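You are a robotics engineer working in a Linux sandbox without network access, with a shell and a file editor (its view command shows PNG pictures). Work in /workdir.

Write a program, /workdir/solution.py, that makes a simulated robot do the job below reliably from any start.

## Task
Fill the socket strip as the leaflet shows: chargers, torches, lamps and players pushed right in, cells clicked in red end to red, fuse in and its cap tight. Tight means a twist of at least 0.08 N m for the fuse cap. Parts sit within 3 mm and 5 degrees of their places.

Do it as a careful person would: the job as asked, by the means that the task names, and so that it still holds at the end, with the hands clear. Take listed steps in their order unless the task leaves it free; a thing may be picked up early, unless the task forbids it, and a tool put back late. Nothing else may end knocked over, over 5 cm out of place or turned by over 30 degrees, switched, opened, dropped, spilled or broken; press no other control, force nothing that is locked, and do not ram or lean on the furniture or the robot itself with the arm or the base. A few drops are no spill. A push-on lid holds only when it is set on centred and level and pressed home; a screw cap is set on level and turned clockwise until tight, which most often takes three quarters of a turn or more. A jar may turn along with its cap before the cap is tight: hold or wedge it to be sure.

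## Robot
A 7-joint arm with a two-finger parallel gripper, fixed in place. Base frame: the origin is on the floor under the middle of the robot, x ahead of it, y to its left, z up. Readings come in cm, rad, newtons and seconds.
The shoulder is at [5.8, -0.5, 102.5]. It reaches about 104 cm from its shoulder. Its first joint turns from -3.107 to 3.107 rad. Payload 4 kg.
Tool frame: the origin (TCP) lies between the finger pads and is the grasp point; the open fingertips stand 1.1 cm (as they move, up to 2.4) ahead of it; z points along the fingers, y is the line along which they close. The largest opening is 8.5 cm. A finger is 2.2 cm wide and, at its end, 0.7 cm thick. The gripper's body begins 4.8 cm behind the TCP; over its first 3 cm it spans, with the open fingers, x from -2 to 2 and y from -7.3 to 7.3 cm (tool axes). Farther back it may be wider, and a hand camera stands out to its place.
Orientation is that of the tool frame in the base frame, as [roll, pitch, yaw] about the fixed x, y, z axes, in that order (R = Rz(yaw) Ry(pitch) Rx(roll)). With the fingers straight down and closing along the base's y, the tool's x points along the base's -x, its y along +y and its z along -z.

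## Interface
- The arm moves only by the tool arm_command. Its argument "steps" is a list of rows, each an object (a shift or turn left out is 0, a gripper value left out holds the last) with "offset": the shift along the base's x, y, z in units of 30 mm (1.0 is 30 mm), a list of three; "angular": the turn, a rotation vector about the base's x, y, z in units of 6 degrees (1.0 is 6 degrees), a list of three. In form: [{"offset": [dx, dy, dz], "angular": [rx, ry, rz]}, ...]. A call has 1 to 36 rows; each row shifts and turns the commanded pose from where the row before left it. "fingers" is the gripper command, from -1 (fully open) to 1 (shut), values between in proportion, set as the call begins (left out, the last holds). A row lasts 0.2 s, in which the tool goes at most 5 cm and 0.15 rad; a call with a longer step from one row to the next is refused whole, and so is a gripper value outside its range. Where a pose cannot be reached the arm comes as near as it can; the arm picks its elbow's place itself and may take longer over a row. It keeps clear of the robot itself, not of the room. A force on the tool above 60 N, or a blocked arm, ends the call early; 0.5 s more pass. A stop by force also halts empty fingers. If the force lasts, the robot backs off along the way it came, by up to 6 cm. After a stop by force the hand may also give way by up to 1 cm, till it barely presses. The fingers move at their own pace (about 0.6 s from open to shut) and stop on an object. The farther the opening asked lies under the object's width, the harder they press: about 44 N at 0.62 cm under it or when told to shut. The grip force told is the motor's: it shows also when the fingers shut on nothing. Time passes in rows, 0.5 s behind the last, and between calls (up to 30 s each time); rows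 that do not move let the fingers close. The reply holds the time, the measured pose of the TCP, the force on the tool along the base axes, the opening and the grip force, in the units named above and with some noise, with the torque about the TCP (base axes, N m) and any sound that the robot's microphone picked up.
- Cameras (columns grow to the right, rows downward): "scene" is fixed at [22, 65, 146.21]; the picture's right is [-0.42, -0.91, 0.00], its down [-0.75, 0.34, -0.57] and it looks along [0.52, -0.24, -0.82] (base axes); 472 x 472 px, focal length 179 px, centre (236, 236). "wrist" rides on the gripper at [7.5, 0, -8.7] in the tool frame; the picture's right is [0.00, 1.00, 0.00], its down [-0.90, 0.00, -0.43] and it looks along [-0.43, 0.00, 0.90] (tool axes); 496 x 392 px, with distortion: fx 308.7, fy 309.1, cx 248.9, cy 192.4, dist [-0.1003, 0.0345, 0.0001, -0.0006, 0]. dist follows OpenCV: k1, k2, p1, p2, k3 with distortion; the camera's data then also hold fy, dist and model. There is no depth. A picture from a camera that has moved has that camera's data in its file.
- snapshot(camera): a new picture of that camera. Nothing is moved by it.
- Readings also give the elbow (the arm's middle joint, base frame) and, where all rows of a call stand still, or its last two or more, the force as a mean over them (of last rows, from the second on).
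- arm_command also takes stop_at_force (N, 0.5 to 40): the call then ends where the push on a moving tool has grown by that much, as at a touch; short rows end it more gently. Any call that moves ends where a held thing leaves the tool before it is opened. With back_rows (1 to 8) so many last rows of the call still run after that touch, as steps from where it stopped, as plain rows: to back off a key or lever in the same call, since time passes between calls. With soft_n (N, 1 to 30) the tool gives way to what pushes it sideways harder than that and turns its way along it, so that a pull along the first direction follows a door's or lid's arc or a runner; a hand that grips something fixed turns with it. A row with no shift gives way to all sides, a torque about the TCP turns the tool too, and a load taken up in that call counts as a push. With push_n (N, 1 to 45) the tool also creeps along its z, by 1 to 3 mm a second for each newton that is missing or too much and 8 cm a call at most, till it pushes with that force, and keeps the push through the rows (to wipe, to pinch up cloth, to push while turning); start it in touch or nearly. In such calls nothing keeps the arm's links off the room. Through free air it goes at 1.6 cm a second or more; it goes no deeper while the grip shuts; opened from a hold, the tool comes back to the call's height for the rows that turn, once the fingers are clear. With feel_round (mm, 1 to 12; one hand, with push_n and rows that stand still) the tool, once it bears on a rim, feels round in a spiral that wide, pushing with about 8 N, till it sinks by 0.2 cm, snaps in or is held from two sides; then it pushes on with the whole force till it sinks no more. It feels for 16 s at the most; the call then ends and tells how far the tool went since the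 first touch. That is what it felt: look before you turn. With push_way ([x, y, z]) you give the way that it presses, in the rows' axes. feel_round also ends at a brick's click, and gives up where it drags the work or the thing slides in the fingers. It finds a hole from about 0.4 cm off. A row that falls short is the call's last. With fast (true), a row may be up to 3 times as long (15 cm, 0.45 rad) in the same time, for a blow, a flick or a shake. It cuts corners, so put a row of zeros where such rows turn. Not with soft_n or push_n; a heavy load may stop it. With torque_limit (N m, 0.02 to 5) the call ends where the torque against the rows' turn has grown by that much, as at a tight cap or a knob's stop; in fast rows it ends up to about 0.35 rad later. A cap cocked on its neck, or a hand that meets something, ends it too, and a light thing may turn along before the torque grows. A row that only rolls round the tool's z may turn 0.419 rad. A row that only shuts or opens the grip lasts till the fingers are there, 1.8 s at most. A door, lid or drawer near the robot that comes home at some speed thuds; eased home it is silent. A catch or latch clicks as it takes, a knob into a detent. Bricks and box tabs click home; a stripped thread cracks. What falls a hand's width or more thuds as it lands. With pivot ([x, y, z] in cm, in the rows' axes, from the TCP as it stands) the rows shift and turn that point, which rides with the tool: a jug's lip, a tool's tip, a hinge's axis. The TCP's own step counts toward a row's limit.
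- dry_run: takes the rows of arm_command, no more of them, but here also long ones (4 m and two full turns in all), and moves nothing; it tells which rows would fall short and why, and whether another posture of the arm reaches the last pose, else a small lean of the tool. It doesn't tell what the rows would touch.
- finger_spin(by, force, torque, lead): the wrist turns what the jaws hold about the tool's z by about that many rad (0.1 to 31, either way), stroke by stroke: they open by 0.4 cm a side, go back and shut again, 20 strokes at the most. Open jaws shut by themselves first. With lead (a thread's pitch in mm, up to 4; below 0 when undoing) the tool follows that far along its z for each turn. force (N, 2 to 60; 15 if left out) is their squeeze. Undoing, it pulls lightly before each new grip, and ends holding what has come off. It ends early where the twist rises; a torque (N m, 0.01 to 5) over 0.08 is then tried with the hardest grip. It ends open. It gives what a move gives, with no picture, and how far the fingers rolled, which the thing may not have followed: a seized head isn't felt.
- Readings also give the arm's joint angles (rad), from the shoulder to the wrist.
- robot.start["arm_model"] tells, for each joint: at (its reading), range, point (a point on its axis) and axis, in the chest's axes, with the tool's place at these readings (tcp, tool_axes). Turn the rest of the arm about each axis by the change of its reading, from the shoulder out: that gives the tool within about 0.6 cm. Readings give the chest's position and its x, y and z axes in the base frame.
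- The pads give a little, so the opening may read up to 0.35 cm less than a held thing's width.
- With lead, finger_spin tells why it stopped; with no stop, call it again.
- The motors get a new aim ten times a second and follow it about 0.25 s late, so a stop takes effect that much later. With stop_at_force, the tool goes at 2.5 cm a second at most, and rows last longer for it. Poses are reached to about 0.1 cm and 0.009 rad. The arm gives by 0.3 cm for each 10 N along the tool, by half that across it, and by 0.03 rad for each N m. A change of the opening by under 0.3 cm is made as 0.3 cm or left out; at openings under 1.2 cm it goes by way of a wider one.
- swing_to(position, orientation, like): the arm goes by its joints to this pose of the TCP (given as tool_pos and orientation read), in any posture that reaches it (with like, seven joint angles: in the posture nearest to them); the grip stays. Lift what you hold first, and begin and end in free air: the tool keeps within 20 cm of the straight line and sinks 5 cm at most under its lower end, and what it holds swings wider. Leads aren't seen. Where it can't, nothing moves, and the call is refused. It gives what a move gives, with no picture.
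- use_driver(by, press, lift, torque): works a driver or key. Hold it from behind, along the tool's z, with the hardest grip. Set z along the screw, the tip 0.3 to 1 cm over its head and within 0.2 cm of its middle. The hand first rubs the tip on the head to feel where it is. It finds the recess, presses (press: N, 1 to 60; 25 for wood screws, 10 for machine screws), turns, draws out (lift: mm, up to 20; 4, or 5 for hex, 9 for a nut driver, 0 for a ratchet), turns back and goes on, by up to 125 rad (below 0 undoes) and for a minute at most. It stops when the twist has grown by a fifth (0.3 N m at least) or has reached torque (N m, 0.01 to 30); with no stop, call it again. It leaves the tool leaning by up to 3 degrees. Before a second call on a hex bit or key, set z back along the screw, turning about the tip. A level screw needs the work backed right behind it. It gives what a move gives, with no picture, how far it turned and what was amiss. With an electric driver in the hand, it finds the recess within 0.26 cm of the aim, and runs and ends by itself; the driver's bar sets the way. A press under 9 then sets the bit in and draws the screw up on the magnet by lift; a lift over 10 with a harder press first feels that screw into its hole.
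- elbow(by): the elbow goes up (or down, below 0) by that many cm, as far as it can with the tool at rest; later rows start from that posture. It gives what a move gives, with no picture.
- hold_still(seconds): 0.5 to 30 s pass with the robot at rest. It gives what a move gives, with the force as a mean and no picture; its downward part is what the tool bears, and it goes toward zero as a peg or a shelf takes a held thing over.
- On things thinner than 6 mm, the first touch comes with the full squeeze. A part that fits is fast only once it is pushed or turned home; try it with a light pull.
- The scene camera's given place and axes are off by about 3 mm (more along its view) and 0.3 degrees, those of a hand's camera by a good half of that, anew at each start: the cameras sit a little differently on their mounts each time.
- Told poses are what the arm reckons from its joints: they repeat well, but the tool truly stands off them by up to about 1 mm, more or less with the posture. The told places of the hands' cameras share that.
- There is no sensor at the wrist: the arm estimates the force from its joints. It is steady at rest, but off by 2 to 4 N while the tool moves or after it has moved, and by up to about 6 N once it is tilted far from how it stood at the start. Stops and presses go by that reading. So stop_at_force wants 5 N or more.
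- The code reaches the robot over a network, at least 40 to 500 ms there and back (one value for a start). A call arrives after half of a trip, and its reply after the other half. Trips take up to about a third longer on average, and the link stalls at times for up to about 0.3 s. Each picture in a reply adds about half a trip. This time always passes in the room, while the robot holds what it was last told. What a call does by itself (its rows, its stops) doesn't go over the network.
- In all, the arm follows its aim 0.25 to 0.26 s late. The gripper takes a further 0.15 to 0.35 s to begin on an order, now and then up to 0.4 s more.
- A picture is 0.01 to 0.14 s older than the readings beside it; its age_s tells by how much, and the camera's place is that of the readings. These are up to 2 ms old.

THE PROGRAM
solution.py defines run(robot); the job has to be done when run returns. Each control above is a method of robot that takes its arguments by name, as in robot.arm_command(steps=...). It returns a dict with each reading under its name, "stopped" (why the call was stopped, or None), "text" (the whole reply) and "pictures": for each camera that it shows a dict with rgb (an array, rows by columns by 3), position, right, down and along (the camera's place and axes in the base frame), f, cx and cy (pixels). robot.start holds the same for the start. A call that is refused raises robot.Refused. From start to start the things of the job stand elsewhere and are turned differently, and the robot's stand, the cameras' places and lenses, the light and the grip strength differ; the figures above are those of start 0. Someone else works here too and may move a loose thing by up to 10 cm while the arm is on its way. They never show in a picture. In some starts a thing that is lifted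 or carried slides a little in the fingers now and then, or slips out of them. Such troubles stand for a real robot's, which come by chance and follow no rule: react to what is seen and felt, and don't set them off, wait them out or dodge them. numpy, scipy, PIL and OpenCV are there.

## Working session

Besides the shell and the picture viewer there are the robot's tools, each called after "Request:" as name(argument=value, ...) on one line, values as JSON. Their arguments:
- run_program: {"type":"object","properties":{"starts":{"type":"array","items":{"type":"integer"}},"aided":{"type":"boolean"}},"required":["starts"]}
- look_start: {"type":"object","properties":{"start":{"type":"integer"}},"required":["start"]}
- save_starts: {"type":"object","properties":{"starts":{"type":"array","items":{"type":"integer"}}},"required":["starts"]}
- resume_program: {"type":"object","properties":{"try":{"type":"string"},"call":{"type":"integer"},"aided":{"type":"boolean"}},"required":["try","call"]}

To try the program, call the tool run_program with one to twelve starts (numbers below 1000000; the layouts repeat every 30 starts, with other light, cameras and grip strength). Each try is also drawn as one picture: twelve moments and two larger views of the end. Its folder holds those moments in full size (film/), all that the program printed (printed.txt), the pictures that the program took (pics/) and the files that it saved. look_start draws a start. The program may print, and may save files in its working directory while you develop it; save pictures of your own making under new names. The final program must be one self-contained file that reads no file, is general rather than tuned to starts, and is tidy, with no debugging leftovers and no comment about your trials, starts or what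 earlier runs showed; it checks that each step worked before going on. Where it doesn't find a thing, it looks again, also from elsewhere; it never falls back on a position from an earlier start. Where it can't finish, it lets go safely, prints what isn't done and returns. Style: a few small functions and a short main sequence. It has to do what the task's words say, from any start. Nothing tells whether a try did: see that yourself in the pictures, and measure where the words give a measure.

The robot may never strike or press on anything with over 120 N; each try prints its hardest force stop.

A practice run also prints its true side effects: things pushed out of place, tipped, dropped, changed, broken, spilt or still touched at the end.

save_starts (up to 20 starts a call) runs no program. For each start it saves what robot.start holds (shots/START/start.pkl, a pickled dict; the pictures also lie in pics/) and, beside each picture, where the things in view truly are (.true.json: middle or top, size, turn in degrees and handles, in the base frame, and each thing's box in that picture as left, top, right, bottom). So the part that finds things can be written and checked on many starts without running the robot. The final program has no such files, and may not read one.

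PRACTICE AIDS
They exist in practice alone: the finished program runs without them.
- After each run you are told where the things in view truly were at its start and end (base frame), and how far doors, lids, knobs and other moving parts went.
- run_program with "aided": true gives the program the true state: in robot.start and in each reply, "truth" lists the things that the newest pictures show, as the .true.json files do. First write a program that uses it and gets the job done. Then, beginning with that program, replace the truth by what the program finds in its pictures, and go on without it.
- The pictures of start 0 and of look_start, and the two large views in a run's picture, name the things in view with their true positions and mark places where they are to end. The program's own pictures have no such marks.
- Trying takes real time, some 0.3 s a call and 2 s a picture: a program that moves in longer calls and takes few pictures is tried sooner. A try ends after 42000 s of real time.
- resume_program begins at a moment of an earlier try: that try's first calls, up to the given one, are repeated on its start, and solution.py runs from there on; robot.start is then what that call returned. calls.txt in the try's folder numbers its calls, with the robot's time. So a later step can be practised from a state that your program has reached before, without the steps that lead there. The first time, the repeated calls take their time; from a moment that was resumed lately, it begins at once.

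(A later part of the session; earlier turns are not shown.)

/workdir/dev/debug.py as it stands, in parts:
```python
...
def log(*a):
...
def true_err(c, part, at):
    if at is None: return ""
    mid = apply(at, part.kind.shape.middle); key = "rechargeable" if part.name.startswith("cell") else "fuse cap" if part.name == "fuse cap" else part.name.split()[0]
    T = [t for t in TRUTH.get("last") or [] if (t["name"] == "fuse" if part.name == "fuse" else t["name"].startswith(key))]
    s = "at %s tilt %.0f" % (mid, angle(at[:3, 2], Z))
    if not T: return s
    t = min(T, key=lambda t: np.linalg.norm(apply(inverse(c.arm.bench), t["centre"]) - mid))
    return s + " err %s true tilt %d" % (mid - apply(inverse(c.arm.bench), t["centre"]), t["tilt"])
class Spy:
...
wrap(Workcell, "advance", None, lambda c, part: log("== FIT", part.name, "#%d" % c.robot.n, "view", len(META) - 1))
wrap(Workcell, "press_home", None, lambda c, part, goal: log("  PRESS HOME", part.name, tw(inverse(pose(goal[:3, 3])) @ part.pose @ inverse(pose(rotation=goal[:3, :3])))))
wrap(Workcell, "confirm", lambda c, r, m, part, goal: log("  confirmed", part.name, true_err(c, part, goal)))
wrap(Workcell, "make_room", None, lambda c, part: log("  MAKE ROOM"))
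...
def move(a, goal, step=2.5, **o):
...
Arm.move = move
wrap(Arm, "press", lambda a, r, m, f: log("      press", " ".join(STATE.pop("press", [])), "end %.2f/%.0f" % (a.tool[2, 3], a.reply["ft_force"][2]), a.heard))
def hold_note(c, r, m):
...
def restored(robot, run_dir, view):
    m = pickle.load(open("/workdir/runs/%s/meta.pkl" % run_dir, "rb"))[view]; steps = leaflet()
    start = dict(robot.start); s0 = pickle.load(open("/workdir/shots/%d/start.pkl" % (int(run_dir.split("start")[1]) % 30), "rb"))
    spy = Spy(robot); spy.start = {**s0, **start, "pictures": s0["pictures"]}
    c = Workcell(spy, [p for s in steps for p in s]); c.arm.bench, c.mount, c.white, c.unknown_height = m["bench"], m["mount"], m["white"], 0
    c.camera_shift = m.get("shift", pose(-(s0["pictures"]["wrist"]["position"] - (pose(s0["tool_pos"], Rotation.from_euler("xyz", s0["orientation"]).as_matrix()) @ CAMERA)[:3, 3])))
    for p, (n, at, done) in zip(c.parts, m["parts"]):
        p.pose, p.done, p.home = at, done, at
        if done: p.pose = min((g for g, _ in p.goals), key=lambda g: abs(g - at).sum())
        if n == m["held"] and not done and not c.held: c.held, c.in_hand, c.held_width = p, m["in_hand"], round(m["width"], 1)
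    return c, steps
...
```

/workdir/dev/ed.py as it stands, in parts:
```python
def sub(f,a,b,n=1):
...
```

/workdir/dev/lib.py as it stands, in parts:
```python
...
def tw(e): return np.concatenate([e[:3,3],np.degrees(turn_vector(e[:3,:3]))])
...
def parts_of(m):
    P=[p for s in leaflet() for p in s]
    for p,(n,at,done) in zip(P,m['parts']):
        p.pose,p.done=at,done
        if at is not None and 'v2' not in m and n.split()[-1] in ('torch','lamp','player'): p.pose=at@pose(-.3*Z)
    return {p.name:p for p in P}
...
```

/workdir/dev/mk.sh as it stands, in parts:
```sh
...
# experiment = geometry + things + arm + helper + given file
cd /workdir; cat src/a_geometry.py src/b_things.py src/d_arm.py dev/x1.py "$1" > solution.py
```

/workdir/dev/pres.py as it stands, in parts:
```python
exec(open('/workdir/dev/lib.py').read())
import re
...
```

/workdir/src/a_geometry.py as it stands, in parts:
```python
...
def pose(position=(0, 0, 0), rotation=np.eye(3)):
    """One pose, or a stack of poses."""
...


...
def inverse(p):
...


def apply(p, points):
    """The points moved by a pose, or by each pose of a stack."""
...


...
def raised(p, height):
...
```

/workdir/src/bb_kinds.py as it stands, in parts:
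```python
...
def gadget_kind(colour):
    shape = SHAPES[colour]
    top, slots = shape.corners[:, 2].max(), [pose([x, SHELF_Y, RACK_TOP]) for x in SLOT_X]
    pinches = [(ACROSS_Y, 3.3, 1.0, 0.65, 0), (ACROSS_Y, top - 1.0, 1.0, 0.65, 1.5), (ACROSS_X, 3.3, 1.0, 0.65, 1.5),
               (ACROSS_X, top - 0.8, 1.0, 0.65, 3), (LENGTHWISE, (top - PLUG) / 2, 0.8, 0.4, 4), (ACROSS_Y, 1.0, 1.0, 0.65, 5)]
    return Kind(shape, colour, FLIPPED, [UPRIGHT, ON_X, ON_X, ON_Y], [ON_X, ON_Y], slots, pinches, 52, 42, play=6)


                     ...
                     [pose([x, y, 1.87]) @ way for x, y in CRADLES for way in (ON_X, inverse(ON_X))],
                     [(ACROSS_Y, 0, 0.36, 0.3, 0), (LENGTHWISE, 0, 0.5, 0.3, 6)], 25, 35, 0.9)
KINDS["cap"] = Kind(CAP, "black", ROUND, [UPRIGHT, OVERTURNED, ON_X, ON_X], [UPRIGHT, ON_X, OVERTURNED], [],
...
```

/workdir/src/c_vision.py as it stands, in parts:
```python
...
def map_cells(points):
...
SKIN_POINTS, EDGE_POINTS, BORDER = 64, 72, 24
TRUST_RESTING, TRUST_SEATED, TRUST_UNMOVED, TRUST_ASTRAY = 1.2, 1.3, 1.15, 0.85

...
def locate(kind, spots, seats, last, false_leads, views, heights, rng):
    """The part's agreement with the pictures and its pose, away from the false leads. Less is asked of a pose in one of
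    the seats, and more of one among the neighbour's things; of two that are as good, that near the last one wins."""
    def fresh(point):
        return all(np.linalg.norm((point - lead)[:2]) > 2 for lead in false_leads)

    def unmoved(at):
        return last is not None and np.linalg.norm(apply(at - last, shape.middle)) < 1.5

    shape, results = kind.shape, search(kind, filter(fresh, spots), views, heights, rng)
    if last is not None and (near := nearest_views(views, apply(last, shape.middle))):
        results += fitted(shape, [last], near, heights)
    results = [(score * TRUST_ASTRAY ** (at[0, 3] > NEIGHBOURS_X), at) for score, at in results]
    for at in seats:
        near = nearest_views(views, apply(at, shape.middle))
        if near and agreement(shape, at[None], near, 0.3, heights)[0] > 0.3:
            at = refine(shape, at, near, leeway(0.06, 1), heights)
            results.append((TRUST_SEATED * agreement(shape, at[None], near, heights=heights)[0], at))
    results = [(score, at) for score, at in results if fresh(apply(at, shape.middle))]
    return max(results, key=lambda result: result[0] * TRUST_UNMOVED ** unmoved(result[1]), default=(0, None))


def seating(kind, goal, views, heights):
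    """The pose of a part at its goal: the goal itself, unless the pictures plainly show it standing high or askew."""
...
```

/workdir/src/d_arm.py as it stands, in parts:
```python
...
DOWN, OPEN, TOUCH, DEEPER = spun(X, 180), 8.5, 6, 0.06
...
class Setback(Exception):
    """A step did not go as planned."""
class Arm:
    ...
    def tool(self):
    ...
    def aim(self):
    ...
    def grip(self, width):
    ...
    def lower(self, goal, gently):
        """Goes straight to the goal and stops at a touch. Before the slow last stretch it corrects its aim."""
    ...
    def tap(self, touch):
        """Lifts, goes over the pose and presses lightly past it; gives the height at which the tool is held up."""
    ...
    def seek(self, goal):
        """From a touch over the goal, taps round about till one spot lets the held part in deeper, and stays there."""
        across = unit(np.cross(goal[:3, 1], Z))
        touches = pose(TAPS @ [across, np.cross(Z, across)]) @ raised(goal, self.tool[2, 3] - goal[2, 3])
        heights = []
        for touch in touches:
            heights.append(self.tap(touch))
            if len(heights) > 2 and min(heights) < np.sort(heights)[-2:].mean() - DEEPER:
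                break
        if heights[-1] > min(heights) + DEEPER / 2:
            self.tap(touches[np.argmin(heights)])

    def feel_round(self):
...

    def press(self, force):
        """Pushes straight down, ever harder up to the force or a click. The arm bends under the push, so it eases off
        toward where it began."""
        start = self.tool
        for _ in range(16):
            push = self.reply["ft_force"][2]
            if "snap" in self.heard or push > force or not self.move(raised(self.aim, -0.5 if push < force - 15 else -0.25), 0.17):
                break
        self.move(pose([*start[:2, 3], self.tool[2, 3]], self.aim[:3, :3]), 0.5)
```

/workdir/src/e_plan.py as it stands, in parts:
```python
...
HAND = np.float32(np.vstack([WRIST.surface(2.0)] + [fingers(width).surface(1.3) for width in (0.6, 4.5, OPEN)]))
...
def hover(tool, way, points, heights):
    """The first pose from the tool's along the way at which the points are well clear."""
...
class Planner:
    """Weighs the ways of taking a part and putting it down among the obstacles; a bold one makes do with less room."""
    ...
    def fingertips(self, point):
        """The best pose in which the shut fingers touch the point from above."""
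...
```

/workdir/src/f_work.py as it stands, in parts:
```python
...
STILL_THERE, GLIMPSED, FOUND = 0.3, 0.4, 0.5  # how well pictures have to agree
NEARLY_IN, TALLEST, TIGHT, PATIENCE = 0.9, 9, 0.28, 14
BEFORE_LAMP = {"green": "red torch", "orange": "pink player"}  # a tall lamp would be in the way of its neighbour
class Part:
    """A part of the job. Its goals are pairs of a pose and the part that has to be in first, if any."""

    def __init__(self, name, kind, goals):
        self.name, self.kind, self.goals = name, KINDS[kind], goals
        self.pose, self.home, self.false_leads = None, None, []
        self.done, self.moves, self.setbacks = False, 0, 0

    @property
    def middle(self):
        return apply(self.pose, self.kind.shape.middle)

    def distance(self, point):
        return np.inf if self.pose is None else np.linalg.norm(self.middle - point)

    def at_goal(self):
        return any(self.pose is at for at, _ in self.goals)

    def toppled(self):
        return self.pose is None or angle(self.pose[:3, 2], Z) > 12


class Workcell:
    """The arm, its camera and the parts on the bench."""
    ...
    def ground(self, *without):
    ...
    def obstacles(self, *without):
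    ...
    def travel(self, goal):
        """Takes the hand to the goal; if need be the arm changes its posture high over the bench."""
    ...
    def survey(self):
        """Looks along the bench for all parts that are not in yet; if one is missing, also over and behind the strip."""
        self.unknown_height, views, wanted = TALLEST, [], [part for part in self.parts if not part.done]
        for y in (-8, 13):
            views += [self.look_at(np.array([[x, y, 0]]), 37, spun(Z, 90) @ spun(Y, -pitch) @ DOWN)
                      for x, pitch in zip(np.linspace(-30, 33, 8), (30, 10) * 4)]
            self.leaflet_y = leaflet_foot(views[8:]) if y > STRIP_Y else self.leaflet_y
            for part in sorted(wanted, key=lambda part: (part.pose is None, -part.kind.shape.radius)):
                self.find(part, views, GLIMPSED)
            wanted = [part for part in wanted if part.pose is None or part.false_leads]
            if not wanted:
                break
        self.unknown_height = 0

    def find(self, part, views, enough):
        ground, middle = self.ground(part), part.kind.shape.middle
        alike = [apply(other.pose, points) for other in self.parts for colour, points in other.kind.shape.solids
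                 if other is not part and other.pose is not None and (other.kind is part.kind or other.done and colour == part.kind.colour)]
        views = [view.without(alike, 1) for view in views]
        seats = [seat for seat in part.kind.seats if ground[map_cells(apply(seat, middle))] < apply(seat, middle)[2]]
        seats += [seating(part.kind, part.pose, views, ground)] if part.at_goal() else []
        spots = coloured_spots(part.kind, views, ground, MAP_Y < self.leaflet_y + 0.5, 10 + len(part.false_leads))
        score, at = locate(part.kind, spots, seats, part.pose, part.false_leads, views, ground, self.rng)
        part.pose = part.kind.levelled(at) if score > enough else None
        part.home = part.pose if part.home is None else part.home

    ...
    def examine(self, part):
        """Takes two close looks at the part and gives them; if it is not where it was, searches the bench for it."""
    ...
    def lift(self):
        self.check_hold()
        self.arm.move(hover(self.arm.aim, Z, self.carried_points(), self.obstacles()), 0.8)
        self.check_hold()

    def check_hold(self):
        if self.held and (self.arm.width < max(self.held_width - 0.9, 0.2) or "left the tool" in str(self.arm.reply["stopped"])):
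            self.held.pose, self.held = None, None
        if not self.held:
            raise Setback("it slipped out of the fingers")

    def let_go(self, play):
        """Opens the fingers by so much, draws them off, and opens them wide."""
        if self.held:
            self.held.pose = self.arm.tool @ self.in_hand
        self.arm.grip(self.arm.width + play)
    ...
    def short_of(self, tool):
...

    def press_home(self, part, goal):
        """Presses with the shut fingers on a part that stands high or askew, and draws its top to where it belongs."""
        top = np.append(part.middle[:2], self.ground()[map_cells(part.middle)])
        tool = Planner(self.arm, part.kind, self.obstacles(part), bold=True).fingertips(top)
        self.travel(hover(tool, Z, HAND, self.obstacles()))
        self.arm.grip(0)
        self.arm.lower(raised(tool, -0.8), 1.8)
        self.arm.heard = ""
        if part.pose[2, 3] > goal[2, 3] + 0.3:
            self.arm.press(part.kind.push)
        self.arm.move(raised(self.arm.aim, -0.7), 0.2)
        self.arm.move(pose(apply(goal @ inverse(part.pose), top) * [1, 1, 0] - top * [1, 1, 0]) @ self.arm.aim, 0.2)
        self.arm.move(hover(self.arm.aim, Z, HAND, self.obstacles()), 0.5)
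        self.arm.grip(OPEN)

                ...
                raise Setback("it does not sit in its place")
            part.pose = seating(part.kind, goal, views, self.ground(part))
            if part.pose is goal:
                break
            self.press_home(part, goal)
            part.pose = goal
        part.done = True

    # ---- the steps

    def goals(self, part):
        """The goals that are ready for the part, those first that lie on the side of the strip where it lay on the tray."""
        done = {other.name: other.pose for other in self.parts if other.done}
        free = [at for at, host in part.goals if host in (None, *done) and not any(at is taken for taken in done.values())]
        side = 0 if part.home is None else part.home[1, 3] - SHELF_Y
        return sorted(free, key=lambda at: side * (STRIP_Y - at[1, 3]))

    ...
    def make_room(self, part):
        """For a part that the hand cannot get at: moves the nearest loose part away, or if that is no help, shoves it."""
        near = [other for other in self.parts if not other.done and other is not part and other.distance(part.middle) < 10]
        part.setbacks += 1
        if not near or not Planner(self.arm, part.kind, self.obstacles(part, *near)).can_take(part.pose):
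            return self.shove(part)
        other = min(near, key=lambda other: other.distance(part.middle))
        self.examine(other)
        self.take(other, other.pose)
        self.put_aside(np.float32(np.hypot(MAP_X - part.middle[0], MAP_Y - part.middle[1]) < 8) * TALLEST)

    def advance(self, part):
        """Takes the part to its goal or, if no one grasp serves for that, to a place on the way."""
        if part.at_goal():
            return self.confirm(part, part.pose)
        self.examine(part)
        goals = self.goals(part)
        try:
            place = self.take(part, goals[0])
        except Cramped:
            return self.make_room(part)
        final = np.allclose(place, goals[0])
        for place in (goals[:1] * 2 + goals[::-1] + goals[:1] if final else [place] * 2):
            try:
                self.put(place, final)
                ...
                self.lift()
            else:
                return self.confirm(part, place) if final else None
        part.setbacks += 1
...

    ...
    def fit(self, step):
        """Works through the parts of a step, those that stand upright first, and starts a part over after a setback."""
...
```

```bash
cd /workdir; cp -r src src_old9; cat dev/ed.py; cat > /tmp/e1.py <<'EOF'
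exec(open('/workdir/dev/ed.py').read())
V,A,W,K='src/c_vision.py','src/d_arm.py','src/f_work.py','src/bb_kinds.py'
sub(V,"TRUST_RESTING, TRUST_SEATED, TRUST_UNMOVED, TRUST_ASTRAY = 1.2, 1.3, 1.15, 0.85","TRUST_RESTING, TRUST_SEATED, TRUST_PLACED, TRUST_UNMOVED, TRUST_ASTRAY = 1.2, 1.3, 1.8, 1.15, 0.85")
sub(V,'''Less is asked of a pose in one of
    the seats, and more of one among the neighbour's things; of two that are as good, that near the last one wins."""''','''Each of the seats comes behind the
    trust in it. More is asked of a pose among the neighbour's things; of two as good, that near the last one wins."""''')
sub(V,"    for at in seats:\n","    for trust, at in seats:\n")
sub(V,"results.append((TRUST_SEATED * agreement","results.append((trust * agreement")
sub(W,"""        self.pose, self.home, self.false_leads = None, None, []
        self.done, self.moves, self.setbacks = False, 0, 0
""","""        self.pose, self.home, self.place, self.false_leads = None, None, None, []
        self.fast, self.done, self.moves, self.setbacks = False, False, 0, 0
""")
sub(W,'''    """A part of the job. Its goals are pairs of a pose and the part that has to be in first, if any."""''',
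'''    """A part of the job. Its goals are pairs of a pose and the part that has to be in first, if any. Its home is where
    it was first seen, its place the goal that it has been put into; it is fast there unless its click is still due."""''')
sub(W,"""    def at_goal(self):
        return any(self.pose is at for at, _ in self.goals)

""","")
sub(W,"""        self.unknown_height, views, wanted = TALLEST, [], [part for part in self.parts if not part.done]
""","""        self.unknown_height, views = TALLEST, []
        wanted = [part for part in self.parts if part.place is None or part.pose is None]
""")
sub(W,"""(other.kind is part.kind or other.done and colour == part.kind.colour)]""","""(other.kind is part.kind or other.fast and colour == part.kind.colour)]""")
sub(W,"""        seats = [seat for seat in part.kind.seats if ground[map_cells(apply(seat, middle))] < apply(seat, middle)[2]]
        seats += [seating(part.kind, part.pose, views, ground)] if part.at_goal() else []
""","""        seats = [(TRUST_SEATED, at) for at in part.kind.seats if ground[map_cells(apply(at, middle))] < apply(at, middle)[2]]
        seats += [] if part.place is None else [(TRUST_PLACED, seating(part.kind, part.place, views, ground))]
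""")
sub(W,"""        self.check_hold()
        self.let_go(0.45 if "snap" in self.arm.heard else 0.9)

    def click_in(self, tool, kind):
        if self.short_of(tool) > kind.entry and "snap" not in self.arm.heard:
            self.arm.seek(tool)
        self.arm.press(kind.push)
        if "snap" not in self.arm.heard:
            raise Setback("it did not click in")
""","""        self.check_hold()
        if final:
            self.held.place, self.held.fast = place, self.arm.clicked or not kind.push
        self.let_go(0.45 if final and kind.push else 0.9)

    def click_in(self, tool, kind):
        \"\"\"Pushes the part in. A plug that is in its hole but takes more than the pads' friction is left standing there.\"\"\"
        if self.short_of(tool) > kind.entry and not self.arm.clicked:
            self.arm.seek(tool)
        self.arm.press(FIRM)
        if not self.arm.clicked and (self.short_of(tool) > kind.entry or kind.push <= FIRM):
            raise Setback("it did not click in")
        self.arm.press(kind.push, tool[2, 3] - 0.1)
""")
open('/tmp/ok','w')
EOF
echo
```

```text
def sub(f,a,b,n=1):
    p=f if f.startswith('/') else '/workdir/src/'+f; s=open(p).read(); assert a in s,(f,a); open(p,'w').write(s.replace(a,b) if n==0 else s.replace(a,b,n))
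```

```bash
cd /workdir; cat > /tmp/e1.py <<'EOF'
exec(open('/workdir/dev/ed.py').read())
V,A,W,K='c_vision.py','d_arm.py','f_work.py','bb_kinds.py'
sub(V,"TRUST_RESTING, TRUST_SEATED, TRUST_UNMOVED, TRUST_ASTRAY = 1.2, 1.3, 1.15, 0.85","TRUST_RESTING, TRUST_SEATED, TRUST_PLACED, TRUST_UNMOVED, TRUST_ASTRAY = 1.2, 1.3, 1.8, 1.15, 0.85")
sub(V,'''Less is asked of a pose in one of
    the seats, and more of one among the neighbour's things; of two that are as good, that near the last one wins."""''','''Each of the seats comes behind the
    trust in it. More is asked of a pose among the neighbour's things; of two as good, that near the last one wins."""''')
sub(V,"    for at in seats:\n","    for trust, at in seats:\n")
sub(V,"results.append((TRUST_SEATED * agreement","results.append((trust * agreement")
sub(W,"""        self.pose, self.home, self.false_leads = None, None, []
        self.done, self.moves, self.setbacks = False, 0, 0
""","""        self.pose, self.home, self.place, self.false_leads = None, None, None, []
        self.fast, self.done, self.moves, self.setbacks = False, False, 0, 0
""")
sub(W,'''    """A part of the job. Its goals are pairs of a pose and the part that has to be in first, if any."""''',
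'''    """A part of the job. Its goals are pairs of a pose and the part that has to be in first, if any. Its home is where
    it was first seen, its place the goal that it has been put into; it is fast there unless its click is still due."""''')
sub(W,"""    def at_goal(self):
        return any(self.pose is at for at, _ in self.goals)

""","")
sub(W,"""        self.unknown_height, views, wanted = TALLEST, [], [part for part in self.parts if not part.done]
""","""        self.unknown_height, views = TALLEST, []
        wanted = [part for part in self.parts if part.place is None or part.pose is None]
""")
sub(W,"""(other.kind is part.kind or other.done and colour == part.kind.colour)]""","""(other.kind is part.kind or other.fast and colour == part.kind.colour)]""")
sub(W,"""        seats = [seat for seat in part.kind.seats if ground[map_cells(apply(seat, middle))] < apply(seat, middle)[2]]
        seats += [seating(part.kind, part.pose, views, ground)] if part.at_goal() else []
""","""        seats = [(TRUST_SEATED, at) for at in part.kind.seats if ground[map_cells(apply(at, middle))] < apply(at, middle)[2]]
        seats += [] if part.place is None else [(TRUST_PLACED, seating(part.kind, part.place, views, ground))]
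""")
sub(W,"""        self.check_hold()
        self.let_go(0.45 if "snap" in self.arm.heard else 0.9)

    def click_in(self, tool, kind):
        if self.short_of(tool) > kind.entry and "snap" not in self.arm.heard:
            self.arm.seek(tool)
        self.arm.press(kind.push)
        if "snap" not in self.arm.heard:
            raise Setback("it did not click in")
""","""        self.check_hold()
        if final:
            self.held.place, self.held.fast = place, self.arm.clicked or not kind.push
        self.let_go(0.45 if final and kind.push else 0.9)

    def click_in(self, tool, kind):
        \"\"\"Pushes the part in. A plug that is in its hole but takes more than the pads' friction is left standing there.\"\"\"
        if self.short_of(tool) > kind.entry and not self.arm.clicked:
            self.arm.seek(tool)
        if self.arm.press(FIRM):
            return
        if self.short_of(tool) > kind.entry or kind.push <= FIRM:
            raise Setback("it did not click in")
        self.arm.press(kind.push, tool[2, 3] - 0.1)
""")
sub(W,"NEARLY_IN, TALLEST, TIGHT, PATIENCE = 0.9, 9, 0.28, 14","NEARLY_IN, TALLEST, FIRM, TIGHT, PATIENCE = 0.9, 9, 30, 0.28, 14")
s=open('/workdir/src/'+W).read()
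a=s.index("    def press_home"); b=s.index("    # ---- the steps")
s=s[:a]+'''    def press_home(self, part):
        """Presses with the shut fingers on a part that stands high or askew, and draws its top to where it belongs."""
        top = np.append(part.middle[:2], self.ground()[map_cells(part.middle)])
        tool = Planner(self.arm, part.kind, self.obstacles(part), bold=True).fingertips(top)
        self.travel(hover(tool, Z, HAND, self.obstacles()))
        self.arm.grip(0)
        self.arm.heard = ""
        self.arm.lower(raised(tool, -0.8), 1.8)
        if not part.fast or part.pose[2, 3] > part.place[2, 3] + 0.3:
            part.fast |= self.arm.press(part.kind.push + 4)
        self.arm.move(raised(self.arm.aim, -0.7), 0.2)
        self.arm.move(pose((apply(part.place @ inverse(part.pose), top) - top) * [1, 1, 0]) @ self.arm.aim, 0.2)
        self.arm.move(hover(self.arm.aim, Z, HAND, self.obstacles()), 0.5)
        self.arm.grip(OPEN)

    def confirm(self, part):
        """Checks from close by that the part sits in its place now that the hand is off it, and helps it if need be."""
        for _ in range(3):
            part.pose = part.place
            views = self.examine(part)
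            if part.distance(apply(part.place, part.kind.shape.middle)) > NEARLY_IN:
                part.fast = False
                break
            part.pose = seating(part.kind, part.place, views, self.ground(part))
            if part.fast and part.pose is part.place:
                break
            with suppress(Cramped):
                self.press_home(part)
        if not part.fast:
            part.place = None
            raise Setback("it does not sit in its place")
        part.pose, part.done = part.place, True

'''+s[b:]
open('/workdir/src/'+W,'w').write(s)
sub(W,"""        done = {other.name: other.pose for other in self.parts if other.done}
        free = [at for at, host in part.goals if host in (None, *done) and not any(at is taken for taken in done.values())]
""","""        ready = [None] + [other.name for other in self.parts if other.done]
        free = [at for at, host in part.goals if host in ready and not any(other.place is at for other in self.parts if other is not part)]
""")
sub(W,"if not other.done and other is not part and other.distance","if other.place is None and other is not part and other.distance")
sub(W,"""        if part.at_goal():
            return self.confirm(part, part.pose)
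""","""        if part.place is not None:
            return self.confirm(part)
""")
sub(W,"return self.confirm(part, place) if final else None","return self.confirm(part) if final else None")
sub(A,"""            if len(heights) > 2 and min(heights) < np.sort(heights)[-2:].mean() - DEEPER:
                break
        if heights[-1] > min(heights) + DEEPER / 2:
            self.tap(touches[np.argmin(heights)])
""","""            rim = np.sort(heights)[-2:].mean() - DEEPER
            if len(heights) > 2 and min(heights) < rim and (heights[-1] < rim or self.tap(touches[np.argmin(heights)]) < rim):
                return
        self.tap(touches[np.argmin(heights)])
""")
s=open('/workdir/src/'+A).read()
a=s.index("    def press(")
s=s[:a]+'''    def press(self, force, lowest=0):
        """Pushes straight down, ever harder up to the force, down to the lowest height, or till a click, and tells
        whether one came. The arm bends under the push, so it eases off toward where it began."""
        start = self.tool
        for _ in range(16):
            push = self.reply["ft_force"][2]
            if self.clicked or push > force or self.tool[2, 3] < lowest:
                break
            if not self.move(raised(self.aim, -0.5 if push < force - 10 else -0.25), 0.17):
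                break
        self.move(pose([*start[:2, 3], self.tool[2, 3]], self.aim[:3, :3]), 0.5)
        return self.clicked
'''
open('/workdir/src/'+A,'w').write(s)
sub(A,"""    @property
    def out_of_reach(self):""","""    @property
    def clicked(self):
        return "snap" in self.heard

    @property
    def out_of_reach(self):""")
sub(K,"pinches, 52, 42, play=6)","pinches, 52, 42, 0.66, play=6)")
sub(K,"25, 35, 0.9)","25, 30, 0.9)")
D='/workdir/dev/debug.py'
sub(D,'''lambda c, part, goal: log("  PRESS HOME", part.name, tw(inverse(pose(goal[:3, 3])) @ part.pose @ inverse(pose(rotation=goal[:3, :3]))))''','''lambda c, part: log("  PRESS HOME", part.name, part.fast, tw(inverse(pose(part.place[:3, 3])) @ part.pose @ inverse(pose(rotation=part.place[:3, :3]))))''')
sub(D,'''lambda c, r, m, part, goal: log("  confirmed", part.name, true_err(c, part, goal))''','''lambda c, r, m, part: log("  confirmed", part.name, true_err(c, part, part.place))''')
sub(D,'''lambda a, r, m, f: log("      press"''','''lambda a, r, m, *f: log("      press"''')
sub(D,'''if done: p.pose = min((g for g, _ in p.goals), key=lambda g: abs(g - at).sum())''','''if done: p.pose = p.place = min((g for g, _ in p.goals), key=lambda g: abs(g - at).sum()); p.fast = True''')
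sub('/workdir/dev/lib.py','''        p.pose,p.done=at,done
''','''        p.pose,p.done,p.fast=at,done,done
''')
EOF
python /tmp/e1.py && python dev/build.py debug && grep -n "at_goal" src/* dev/*.py; cat dev/x.py; cat dev/build.py
```

```text
1812 lines
def run(robot):
    c, steps = restored(robot, "027_start1", 81); a = c.arm
    try:
        c.held = None; part_named(c, "cell 4").pose = None; part_named(c, "cell 4").home = pose([9.4, -10.8, 2])
        c.fit(steps[3]); c.fit(steps[4][:2])
        p = part_named(c, "blue player"); goal = p.pose
        for tilt in (spun(X, 6), spun(Y, 6)):
            p.pose = goal @ tilt; c.press_home(p, goal); p.pose = goal
            c.go_over()
    except Exception: log(traceback.format_exc())
import glob,sys
s=''.join(open(f).read() for f in sorted(glob.glob('/workdir/src/*.py')))
for extra in sys.argv[1:]: s+=open(f'/workdir/dev/{extra}.py').read()
open('/workdir/solution.py','w').write(s); compile(s,'solution.py','exec'); print(len(s.splitlines()),'lines')
```

```bash
cd /workdir; cat > dev/x.py <<'EOF'
def run(robot):
    c, steps = restored(robot, "031_start10", 28); a = c.arm
    def click_in(self, tool, kind):
        if self.short_of(tool) > kind.entry and not self.arm.clicked: self.arm.seek(tool)
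        self.arm.press(13); log("   short", self.short_of(tool))
    Workcell.click_in = click_in
    try:
        c.held = None
        c.fit(steps[2][:3]); c.fit(steps[4])
    except Exception: log(traceback.format_exc())
EOF
python dev/build.py debug x; grep -n "#12[5-8]\|^12[5-8]" runs/031_start10/calls.txt | head -5 | cut -c1-150
```

```text
1822 lines
125:125 304.2 s snapshot
126:126 307.0 s arm_command
127:127 307.1 s snapshot
128:128 311.8 s arm_command
```

Request:
resume_program(try="031_start10", call=127, aided=true)

```text
start 10: the program ran to its end; ended at 2245 s after 1035 calls; force stops 0; side effects: ph arm2 was pushed out of place; picture: runs/032_start10/film.png
truly, at the start (base frame, cm): fuse middle [62.9, 18.4, 75.1], turned -45.0 degrees; black usb charger middle [50.9, 45.2, 76.7], turned -127.0 degrees; red usb torch middle [29.3, 42.0, 73.6], turned -139.0 degrees; green usb lamp middle [25.4, 55.9, 77.7], turned -45.0 degrees; teal cell charger middle [66.4, 27.0, 76.9], turned -45.0 degrees; rechargeable cell middle [53.9, 30.6, 74.9], turned -45.0 degrees; rechargeable cell middle [51.5, 26.7, 74.9], turned 133.0 degrees; white usb charger middle [37.0, 56.3, 76.7], turned -45.0 degrees; blue usb player middle [39.6, 41.7, 76.9], turned -45.0 degrees; yellow usb torch middle [32.2, 54.8, 73.8], turned 127.0 degrees; purple cell charger middle [44.3, 49.0, 76.9], turned -45.0 degrees; rechargeable cell middle [59.4, 25.1, 74.9], turned 134.0 degrees; rechargeable cell middle [56.8, 21.5, 74.9], turned -45.0 degrees; grey usb charger middle [59.1, 34.2, 76.7], turned -45.0 degrees; pink usb player middle [43.1, 38.2, 76.9], turned -45.0 degrees; orange usb lamp middle [32.5, 48.8, 77.7], turned -45.0 degrees
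truly, at the end (base frame, cm): black usb charger middle [49.0, 57.8, 77.7], turned -45.0 degrees; teal cell charger middle [54.7, 52.1, 77.9], turned -45.0 degrees; white usb charger middle [60.6, 46.2, 77.7], turned -45.0 degrees; blue usb player middle [29.0, 52.3, 76.9], turned -45.0 degrees; yellow usb torch middle [32.2, 54.8, 73.8], turned 127.0 degrees; purple cell charger middle [44.3, 49.0, 76.9], turned -45.0 degrees; rechargeable cell middle [56.8, 21.5, 74.9], turned -45.0 degrees; grey usb charger middle [59.1, 34.2, 76.7], turned -45.0 degrees; pink usb player middle [43.1, 38.2, 76.9], turned -45.0 degrees; orange usb lamp middle [32.5, 48.8, 77.7], turned -45.0 degrees
```

```bash
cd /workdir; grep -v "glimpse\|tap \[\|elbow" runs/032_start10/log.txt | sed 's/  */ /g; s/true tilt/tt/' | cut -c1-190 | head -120
```

```text
 307 == FIT black charger #0 view -1
 314 find black charger 0.79 at [-3.1 2.02 3.65] tilt 0 err [ 0.04 0.08 -0.05] tt 0 views [0, 1]
 314 plan [-3.28 1.99 5.84] lean 10 slant -0 yaw 8 w 5.2 askew 0 -> goal 0.2s
 323 in_view 0.58 black charger at [-3.1 2.02 3.65] tilt 0 err [ 0.04 0.08 -0.05] tt 0 view 2
 329 lower True off [-0.01 0.01 0.07] 0.3 F 0.4 J [ 1.08 1.04 0.49 1.08 -0.29 1.07 -1.33]
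 332 hold 0.47 best 0.47 at 0.0 w 5.21 at [-3.12 2.04 7.64] tilt 0 err [ 0.1 0.03 -0.06] tt 1 view 3
 337 hold 0.51 best 0.66 at 0.6 SLID w 5.21 at [-13.39 9.52 8.1 ] tilt 0 err [ 0. 0.01 -0.01] tt 2 view 4
 338 hold 0.67 best 0.67 at 0.0 w 5.21 at [-13.37 9.5 8.7 ] tilt 0 err [ 0.02 -0. -0. ] tt 2 view 5
 338 put [-13.36 9.32 7.52] lean 10 slant 0 yaw 90
 343 lower False off [-0.03 -0.13 1.62] 0.1 F 1.8 J [ 0.98 1.06 0.11 0.85 -0.08 1.06 -0.12]
 360 press 8.78/8 8.68/10 8.63/12 8.62/15 end 8.62/1 
 360 short 1.100700436860797
 368 find black charger 1.08 at [-13.32 9.39 5.6 ] tilt 2 err [ 0.07 0.02 -0.21] tt 2 views [6, 7]
 368 PRINT black charger: it does not sit in its place
 372 == FIT teal charger #42 view 7
 372 == SURVEY #42
 426 find teal charger 0.74 at [20.71 0.06 3.83] tilt 4 err [ 0.02 0.03 -0.07] tt 0 views [16, 17]
 426 plan [20.76 0.15 5.53] lean 4 slant 3 yaw -0 w 5.2 askew 0 -> goal 0.2s
 434 in_view 0.60 teal charger at [20.71 0.06 3.83] tilt 4 err [ 0.02 0.03 -0.07] tt 0 view 18
 440 lower True off [ 0.03 -0.01 -0.02] 0.5 F 1.4 J [ 0.58 1.17 0.53 0.78 -0.51 1.35 -0.99]
 443 hold 0.47 best 0.47 at -0.2 w 5.27 at [20.78 0.01 7.35] tilt 3 err [ 0.09 -0.02 -0.04] tt 1 view 19
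 448 hold 0.49 best 0.49 at -0.2 w 5.25 at [-5.08 9.39 8.8 ] tilt 0 err [ 0.04 -0.04 -0.1 ] tt 3 view 20
 448 put [-5.2 9.5 6.53] lean 0 slant 0 yaw 0
 452 lower False off [-0.04 0.08 2.18] 0.4 F 1.7 J [ 0.92 1.26 0.55 0.44 -0.52 1.5 -1.48]
 471 press 8.12/3 7.90/4 7.81/5 7.75/7 7.62/9 7.56/12 7.53/14 end 7.52/0 
 471 short 0.9935556801658105
 481 find teal charger 1.04 at [-5.3 9.38 5.42] tilt 1 err [ 0.11 -0.05 -0.48] tt 3 views [21, 22]
 481 PRESS HOME teal charger False [0. 0. 0.7 0. 0. 0. ]
 491 lower False off [-0.05 0.01 1.25] 0.2 F 2.6 J [ 0.92 1.03 0.27 0.9 -0.25 1.07 0.09]
 496 #107 arm_command z 9.33 F [-5.7, -8.2, 20.3] Tz 0.13 w 0.0 {'heard': 'snap'}
 499 press 10.33/8 10.18/13 9.92/15 9.81/20 9.33/20 end 9.35/3 snap
 510 find teal charger 1.27 at [-5.25 9.48 4.85] tilt 0 err [ 0.08 -0.03 -0.05] tt 0 views [23, 24]
 510 confirmed teal charger at [-5.23 9.5 4.85] tilt 0 err [ 0.1 -0.01 -0.05] tt 0
 510 == FIT white charger #116 view 24
 517 find white charger 0.75 at [-20.73 -0.01 3.65] tilt 0 err [ 0.09 0.03 -0.05] tt 0 views [25, 26]
 517 plan [-20.73 -0.19 5.84] lean 10 slant 0 yaw 90 w 5.2 askew 0 -> goal 0.1s
 520 in_view 0.70 white charger at [-20.73 -0.01 3.65] tilt 0 err [ 0.09 0.03 -0.05] tt 0 view 27
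 526 lower True off [-0.01 0.05 -0.03] 0.3 F 2.4 J [ 1.22 0.93 0.26 1.28 -0.22 0.79 -0.15]
 529 hold 0.61 best 0.61 at 0.0 w 5.21 at [-20.62 -0.02 7.1 ] tilt 0 err [ 0.05 0.02 -0. ] tt 0 view 28
 533 hold 0.61 best 0.61 at 0.0 w 5.21 at [3.1 9.53 8.62] tilt 0 err [0.02 0.1 0.02] tt 0 view 29
 533 put [3.04 9.38 6.89] lean 10 slant 0 yaw 90
 538 lower False off [-0.05 0. 1.17] 0.1 F 2.1 J [ 0.77 1.06 0.21 0.89 -0.24 1.04 0.21]
 546 press 8.01/7 7.86/7 7.76/8 7.57/10 7.51/11 7.44/13 end 7.44/0 
 546 short 0.5478041457369587
 555 find white charger 1.28 at [3.07 9.49 5.14] tilt 1 err [ 0.06 -0.02 -0.06] tt 0 views [30, 31]
 555 PRESS HOME white charger False [0. 0. 0.35 0. 0. 0. ]
 564 lower False off [-0.06 0. 1.11] 0.2 F 2.2 J [ 0.76 1.03 0.18 0.87 -0.2 1.08 0.19]
 568 #155 arm_command z 10.16 F [-9.6, -7.1, 25.4] Tz 0.06 w 0.0 {'heard': 'snap'}
 571 press 10.69/8 10.69/13 10.64/18 10.46/21 10.16/25 end 10.17/3 snap
 581 find white charger 1.27 at [3.07 9.51 4.66] tilt 0 err [ 0.05 0.01 -0.04] tt 0 views [32, 33]
 581 confirmed white charger at [3.04 9.5 4.65] tilt 0 err [ 0.03 -0.01 -0.05] tt 0
 581 == FIT black charger #164 view 33
 588 find black charger 0.58 at [-13.36 9.39 5.67] tilt 2 err [ 0.03 0.03 -0.13] tt 2 views [34, 35]
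 588 plan [-13.31 10.13 8.06] lean 12 slant -1 yaw 89 w 5.2 askew 0 -> goal 0.0s
 591 in_view 0.61 black charger at [-13.36 9.39 5.67] tilt 2 err [ 0.03 0.03 -0.13] tt 2 view 36
 597 lower True off [-0.06 -0.05 0. ] 0.3 F 0.8 J [ 1.01 1.07 0.21 0.87 -0.19 1.01 -0.07]
 601 hold 0.63 best 0.63 at -0.1 w 5.25 at [-13.39 9.48 8.65] tilt 2 err [ 0. -0.03 -0.06] tt 1 view 37
 602 hold 0.63 best 0.63 at 0.0 w 5.25 at [-13.34 9.56 8.68] tilt 0 err [-0.02 -0.02 -0.13] tt 0 view 38
 602 put [-13.36 10.26 7.09] lean 10 slant 0 yaw 90
 607 lower False off [-0.08 -0.01 1.38] 0.2 F -0.8 J [ 1.01 1.1 0.21 0.78 -0.18 1.1 -0.08]
 615 press 8.44/4 8.37/6 8.27/7 8.22/8 8.17/11 7.92/11 7.92/14 end 7.92/-2 
 615 short 0.8327198992574107
 626 find black charger 1.11 at [-13.36 9.46 5.48] tilt 0 err [ 0.03 -0.04 -0.13] tt 1 views [39, 40]
 626 PRESS HOME black charger False [0. 0. 0.7 0. 0. 0. ]
 637 lower False off [-0.02 -0.01 1.13] 0.3 F 1.4 J [ 1.03 1.04 0.24 0.84 -0.2 1.11 -0.07]
 646 #208 arm_command z 10.12 F [-11.6, -17.0, 43.3] Tz 0.08 w 0.0 {'heard': 'snap'}
 650 press 11.06/7 11.08/12 11.06/18 10.98/24 10.95/29 10.56/30 10.55/36 10.51/41 10.12/43 end 10.14/3 snap
 662 find black charger 1.08 at [-13.32 9.49 4.6 ] tilt 1 err [ 0.08 -0.02 -0.1 ] tt 0 views [41, 42]
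 662 confirmed black charger at [-13.36 9.5 4.65] tilt 0 err [ 0.03 -0.01 -0.05] tt 0
 662 == FIT blue player #217 view 42
 669 find blue player 0.83 at [-8.67 -8.56 3.88] tilt 0 err [-0.01 -0.03 -0.02] tt 0 views [43, 44]
 669 plan [-8.67 -8.9 6.7 ] lean 10 slant 0 yaw 90 w 1.2 askew 0 -> goal 0.4s
 674 in_view 0.64 blue player at [-8.67 -8.56 3.88] tilt 0 err [-0.01 -0.03 -0.02] tt 0 view 45
 680 lower True off [0. 0.02 0.01] 0.2 F 1.4 J [ 1. 0.71 0.15 1.74 -0.15 0.52 0.02]
 682 hold 0.62 best 0.62 at 0.1 w 1.2 at [-8.68 -8.58 6.39] tilt 0 err [-0.03 -0.06 -0.11] tt 0 view 46
 686 hold 0.59 best 0.60 at 0.4 w 1.2 at [ 1.62 9.53 12.42] tilt 0 err [-0.05 -0.04 0.22] tt 0 view 47
 686 put [ 1.64 9.17 12.76] lean 10 slant 0 yaw 90
 690 lower False off [-0.05 0.04 0.97] 0.3 F 3.6 J [ 0.77 0.99 0.16 0.84 -0.17 1.14 0.15]
 704 press 13.63/7 13.62/9 13.61/13 13.60/15 end 13.70/2 
 704 short 0.9367407443973654
 712 find blue player 0.51 at [ 1.49 9.59 10.11] tilt 4 err [ 2.37 -12.15 9.51] tt 90 views [48, 49]
 712 PRESS HOME blue player False [ 0. 0. 0.12 -2. -4. 0.07]
 721 lower True off [ 0. -0.02 -0.01] 0.2 F 1.0 J [ 0.76 0.99 0.14 0.82 -0.14 1.17 0.13]
 743 press 14.47/2 13.95/2 13.43/2 12.90/-0 12.42/0 11.93/1 11.39/2 10.87/-0 10.39/1 10.14/5 10.13/12 10.13/18 10.13/24 10.12/29 10.12/35 10.11/41 end 10.14/4 
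 755 find blue player 0.53 at [ 1.5 9.74 10.63] tilt 8 err [ 2.38 -11.99 10.03] tt 90 views [50, 51]
 755 PRESS HOME blue player False [ 0. 0. 0.7 -6. -4. 0.21]
 765 lower True off [0.01 0.03 0.05] 0.1 F 1.6 J [ 0.76 0.99 0.13 0.8 -0.13 1.19 0.13]
 786 press 15.11/1 14.57/3 14.10/1 13.53/2 13.01/1 12.59/2 12.06/1 11.48/1 10.95/2 10.48/1 10.13/4 10.12/10 10.12/16 10.11/23 10.11/29 10.11/35 end 10.13/4 
 799 find blue player 0.54 at [ 1.46 9.64 10.07] tilt 5 err [ 2.33 -12.1 9.47] tt 90 views [52, 53]
 799 PRESS HOME blue player False [ 0. 0. 0.35 -4. -6. 0.21]
 808 lower True off [ 0.02 -0.02 0.03] 0.1 F 1.3 J [ 0.76 0.98 0.13 0.81 -0.13 1.18 0.12]
 830 press 14.69/2 14.24/1 13.71/0 13.16/2 12.67/3 12.18/1 11.69/3 11.15/1 10.63/1 10.15/0 10.15/7 10.14/14 10.14/20 10.14/26 10.14/32 10.14/39 end 10.15/4 
 838 PRINT blue player: it does not sit in its place
 841 == FIT blue player #337 view 53
 841 == SURVEY #337
 889 find blue player 0.51 at [38.71 -7.78 1.25] tilt 90 err [ 39.59 -29.52 0.65] tt 90 views [62, 63]
 889 MAKE ROOM
 889 SHOVE [37.99 -3.23 3.61] lean 10 slant 10 yaw 90 by [ 0. -3. 0.] 0.8s
 902 lower True off [ 0.04 0.04 -0.01] 0.0 F 1.0 J [ 0.34 1.2 0.33 0.74 -0.17 1.13 0.62]
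 908 == FIT red torch #366 view 63
 918 find red torch 0.88 at [-16.13 -15.61 0.6 ] tilt 90 err [ 0.03 -0.02 -0.01] tt 90 views [64, 65]
 918 plan [-16.24 -16.35 2.83] lean 0 slant -0 yaw 82 w 2.0 askew 0 -> [ 37.35 -1.1 1.05 -127.28 0. 127.28] 2.0s
 924 in_view 0.78 red torch at [-16.13 -15.61 0.6 ] tilt 90 err [ 0.03 -0.02 -0.01] tt 90 view 66
 929 lower True off [ 0.02 -0.02 -0.01] 0.3 F 0.9 J [ 1.23 0.78 0.25 1.77 -0.3 0.62 -0.17]
 931 hold 0.65 best 0.65 at 0.0 w 1.99 at [-16.13 -15.57 2.59] tilt 90 err [ 0.03 0.03 -0.01] tt 90 view 67
 940 hold 0.67 best 0.67 at 0.0 w 1.99 at [35.02 -1.09 3.61] tilt 91 err [0.05 0.02 0.02] tt 90 view 68
 940 put [34.05 -1.1 3.29] lean 0 slant -0 yaw 0
 944 lower True off [-0.03 -0.04 0.1 ] 0.3 F 0.5 J [ 0.36 1.31 0.57 0.52 -0.55 1.4 -0.87]
 948 == FIT red torch #387 view 68
 954 find red torch 0.95 at [34.85 -1.07 0.8 ] tilt 85 err [ 0.09 -0.03 0.01] tt 85 views [69, 70]
 954 plan [31.29 -1. 3.05] lean 45 slant 0 yaw -1 w 2.1 askew 0 -> [-8.61 -8.5 1.6 0. 0. 0. ] 1.6s
 964 in_view 0.74 red torch at [34.85 -1.07 0.8 ] tilt 85 err [ 0.09 -0.03 0.01] tt 85 view 71
 970 lower True off [-0. 0.02 -0.02] 0.1 F 0.4 J [ 0.7 1.18 0.25 1.13 0.76 0.87 -1.93]
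 972 hold 0.62 best 0.62 at 0.2 w 2.08 at [34.89 -1.08 3.78] tilt 85 err [ 0.06 0.02 -0.01] tt 85 view 72
 981 hold 0.56 best 0.56 at -0.1 w 2.08 at [-8.57 -8.44 6.58] tilt 0 err [ 0.01 0.01 -0.03] tt 0 view 73
 981 put [-10.53 -8.5 7.9 ] lean 40 slant -0 yaw -180
 985 lower True off [-0.05 0.02 0.12] 0.2 F 2.4 J [ 1.04 1.07 -0.46 1.24 0.97 1.49 0.61]
 990 == FIT red torch #409 view 73
 997 find red torch 0.89 at [-8.59 -8.49 4.17] tilt 0 err [0.07 0.03 0.07] tt 0 views [74, 75]
 997 plan [-8.61 -8.73 8.22] lean 10 slant 0 yaw 91 w 2.1 askew 0 -> goal 0.2s
```

```bash
cd /workdir; grep -v "tap \[\|elbow\|hold \|lower\|in_view" runs/032_start10/log.txt | awk '$1>=841' | grep -v "glimpse [^b]" | sed 's/  */ /g; s/true tilt/tt/' | cut -c1-150 | head -90
```

```text
 841 == FIT blue player #337 view 53
 841 == SURVEY #337
 865 glimpse blue player 0.55 at [38.7 -7.7 1.25] tilt 90 err [ 39.58 -29.44 0.65] tt 90 views [60, 61]
 889 find blue player 0.51 at [38.71 -7.78 1.25] tilt 90 err [ 39.59 -29.52 0.65] tt 90 views [62, 63]
 889 MAKE ROOM
 889 SHOVE [37.99 -3.23 3.61] lean 10 slant 10 yaw 90 by [ 0. -3. 0.] 0.8s
 908 == FIT red torch #366 view 63
 918 find red torch 0.88 at [-16.13 -15.61 0.6 ] tilt 90 err [ 0.03 -0.02 -0.01] tt 90 views [64, 65]
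 918 plan [-16.24 -16.35 2.83] lean 0 slant -0 yaw 82 w 2.0 askew 0 -> [ 37.35 -1.1 1.05 -127.28 0. 127.28] 2.0s
 940 put [34.05 -1.1 3.29] lean 0 slant -0 yaw 0
 948 == FIT red torch #387 view 68
 954 find red torch 0.95 at [34.85 -1.07 0.8 ] tilt 85 err [ 0.09 -0.03 0.01] tt 85 views [69, 70]
 954 plan [31.29 -1. 3.05] lean 45 slant 0 yaw -1 w 2.1 askew 0 -> [-8.61 -8.5 1.6 0. 0. 0. ] 1.6s
 981 put [-10.53 -8.5 7.9 ] lean 40 slant -0 yaw -180
 990 == FIT red torch #409 view 73
 997 find red torch 0.89 at [-8.59 -8.49 4.17] tilt 0 err [0.07 0.03 0.07] tt 0 views [74, 75]
 997 plan [-8.61 -8.73 8.22] lean 10 slant 0 yaw 91 w 2.1 askew 0 -> goal 0.2s
1013 put [-14.76 9.28 14.3 ] lean 10 slant 0 yaw 90
1031 press 14.99/9 14.92/12 14.81/14 end 14.81/3 
1031 short 0.517069615244587
1040 find red torch 1.13 at [-14.73 9.49 10.66] tilt 1 err [ 0.07 -0.02 -0.04] tt 0 views [79, 80]
1040 PRESS HOME red torch False [0. 0. 0.7 0. 0. 0. ]
1055 #451 arm_command z 16.13 F [-4.6, -4.5, 23.8] Tz 0.12 w 0.0 {'heard': 'snap'}
1058 press 16.69/7 16.69/11 16.65/16 16.45/16 16.13/24 end 16.12/3 snap
1068 find red torch 1.10 at [-14.73 9.48 10.12] tilt 0 err [ 0.08 -0.03 -0.09] tt 0 views [81, 82]
1068 confirmed red torch at [-14.76 9.5 10.15] tilt 0 err [ 0.05 -0.01 -0.05] tt 0
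1068 == FIT green lamp #460 view 82
1077 find green lamp 0.62 at [-28.65 -8.5 4.72] tilt 0 err [0.09 0.02 0.02] tt 0 views [83, 84]
1077 plan [-28.64 -8.85 9.85] lean 10 slant -0 yaw 90 w 1.0 askew 0 -> goal 0.4s
1093 put [-11.96 9.18 15.83] lean 10 slant 0 yaw 90
1102 #479 arm_command z 15.78 F [-2.2, -1.3, 8.6] Tz 0.11 w 1.01 {'heard': 'snap'}
1104 press 16.33/7 16.23/9 15.78/9 end 15.79/1 snap
1104 short -0.03826002443399723
1114 find green lamp 1.11 at [-11.92 9.53 10.71] tilt 0 err [ 0.06 0.03 -0.09] tt 0 views [88, 89]
1114 confirmed green lamp at [-11.96 9.5 10.75] tilt 0 err [ 0.02 -0.01 -0.05] tt 0
1114 == FIT blue player #487 view 89
1126 find blue player 0.55 at [38.75 -9.8 1.25] tilt 90 err [ 39.63 -31.54 0.65] tt 90 views [90, 91]
1126 plan [37.78 -9.78 2.58] lean 50 slant -0 yaw -1 w 6.5 askew 0 -> [ 35.05 3.5 1.25 69.28 -69.28 -69.28] 2.0s
1146 PRINT blue player: the fingers met something on their way down
1150 == FIT blue player #504 view 92
1150 == SURVEY #504
1182 glimpse blue player 0.58 at [ 38.74 -10.57 1.25] tilt 90 err [ 39.61 -32.31 0.65] tt 90 views [99, 100]
1203 find blue player 0.57 at [39.81 7.86 2.55] tilt 45 err [ 40.68 -13.88 1.95] tt 90 views [101, 102]
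1210 find blue player 0.61 at [38.74 -4.55 1.25] tilt 90 err [ 39.62 -26.29 0.65] tt 90 views [103, 104]
1217 find blue player 0.57 at [38.86 -4.58 1.25] tilt 90 err [ 39.74 -26.32 0.65] tt 90 views [105, 106]
1217 MAKE ROOM
1217 SHOVE [38.14 -0.03 3.61] lean 10 slant 10 yaw 90 by [ 0. -5. 0.] 1.3s
1234 == FIT blue player #544 view 106
1240 find blue player 0.52 at [39.11 -8.59 1.25] tilt 90 err [ 39.99 -30.33 0.65] tt 90 views [107, 108]
1240 MAKE ROOM
1240 PRINT blue player: there is no way to get at it
1245 == FIT blue player #551 view 108
1245 == SURVEY #551
1273 glimpse blue player 0.53 at [39.07 -8.52 1.25] tilt 90 err [ 39.95 -30.26 0.65] tt 90 views [115, 116]
1294 find blue player 0.56 at [39.14 -8.1 1.25] tilt 90 err [ 40.02 -29.84 0.65] tt 90 views [117, 118]
1294 MAKE ROOM
1294 PRINT blue player: there is no way to get at it
1299 == FIT blue player #575 view 118
1299 == SURVEY #575
1326 glimpse blue player 0.56 at [39.1 -8.09 1.25] tilt 90 err [ 39.97 -29.83 0.65] tt 90 views [125, 126]
1347 find blue player 0.53 at [39.24 -8.22 1. ] tilt 87 err [ 40.12 -29.96 0.4 ] tt 90 views [127, 128]
1347 MAKE ROOM
1347 PRINT blue player: there is no way to get at it
1352 == FIT blue player #599 view 128
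1352 == SURVEY #599
1380 glimpse blue player 0.55 at [ 39.02 -10.37 1.25] tilt 90 err [ 39.89 -32.11 0.65] tt 90 views [135, 136]
1400 find blue player 0.47 views [137, 138]
1400 == SURVEY #620
1429 glimpse blue player 0.55 at [38.66 11.41 1.25] tilt 90 err [ 39.54 -10.33 0.65] tt 90 views [145, 146]
1469 glimpse blue player 0.57 at [38.66 11.36 1.25] tilt 90 err [ 39.53 -10.38 0.65] tt 90 views [153, 154]
1477 find blue player 0.48 views [155, 156]
1477 == SURVEY #658
1506 glimpse blue player 0.51 at [ 39.16 -14.93 1.02] tilt 84 err [ 40.04 -36.66 0.42] tt 90 views [163, 164]
1546 glimpse blue player 0.53 at [ 38.97 -14.11 1.25] tilt 90 err [ 39.85 -35.85 0.65] tt 90 views [171, 172]
1555 find blue player 0.55 at [ 38.98 -14.2 1.25] tilt 90 err [ 39.86 -35.94 0.65] tt 90 views [173, 174]
1555 MAKE ROOM
1555 SHOVE [ 38.08 -19.18 3.61] lean 10 slant -10 yaw 0 by [ 0. 21. 0.] 1.5s
1587 == FIT blue player #708 view 174
1594 find blue player 0.51 at [39.18 -4.84 2.41] tilt 49 err [ 40.06 -26.58 1.81] tt 90 views [175, 176]
1603 find blue player 0.53 at [39.59 -7.31 1.25] tilt 90 err [ 40.47 -29.04 0.65] tt 90 views [177, 178]
1611 find blue player 0.56 at [39.46 -7.29 1.25] tilt 90 err [ 40.34 -29.03 0.65] tt 90 views [179, 180]
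1611 MAKE ROOM
1611 PRINT blue player: there is no way to get at it
1616 == FIT blue player #723 view 180
1616 == SURVEY #723
1643 glimpse blue player 0.54 at [39.46 -7.27 1.25] tilt 90 err [ 40.34 -29.01 0.65] tt 90 views [187, 188]
1665 find blue player 0.55 at [39.38 -7.23 1.25] tilt 90 err [ 40.26 -28.97 0.65] tt 90 views [189, 190]
1665 MAKE ROOM
1665 PRINT blue player: there is no way to get at it
1669 == FIT blue player #749 view 190
```

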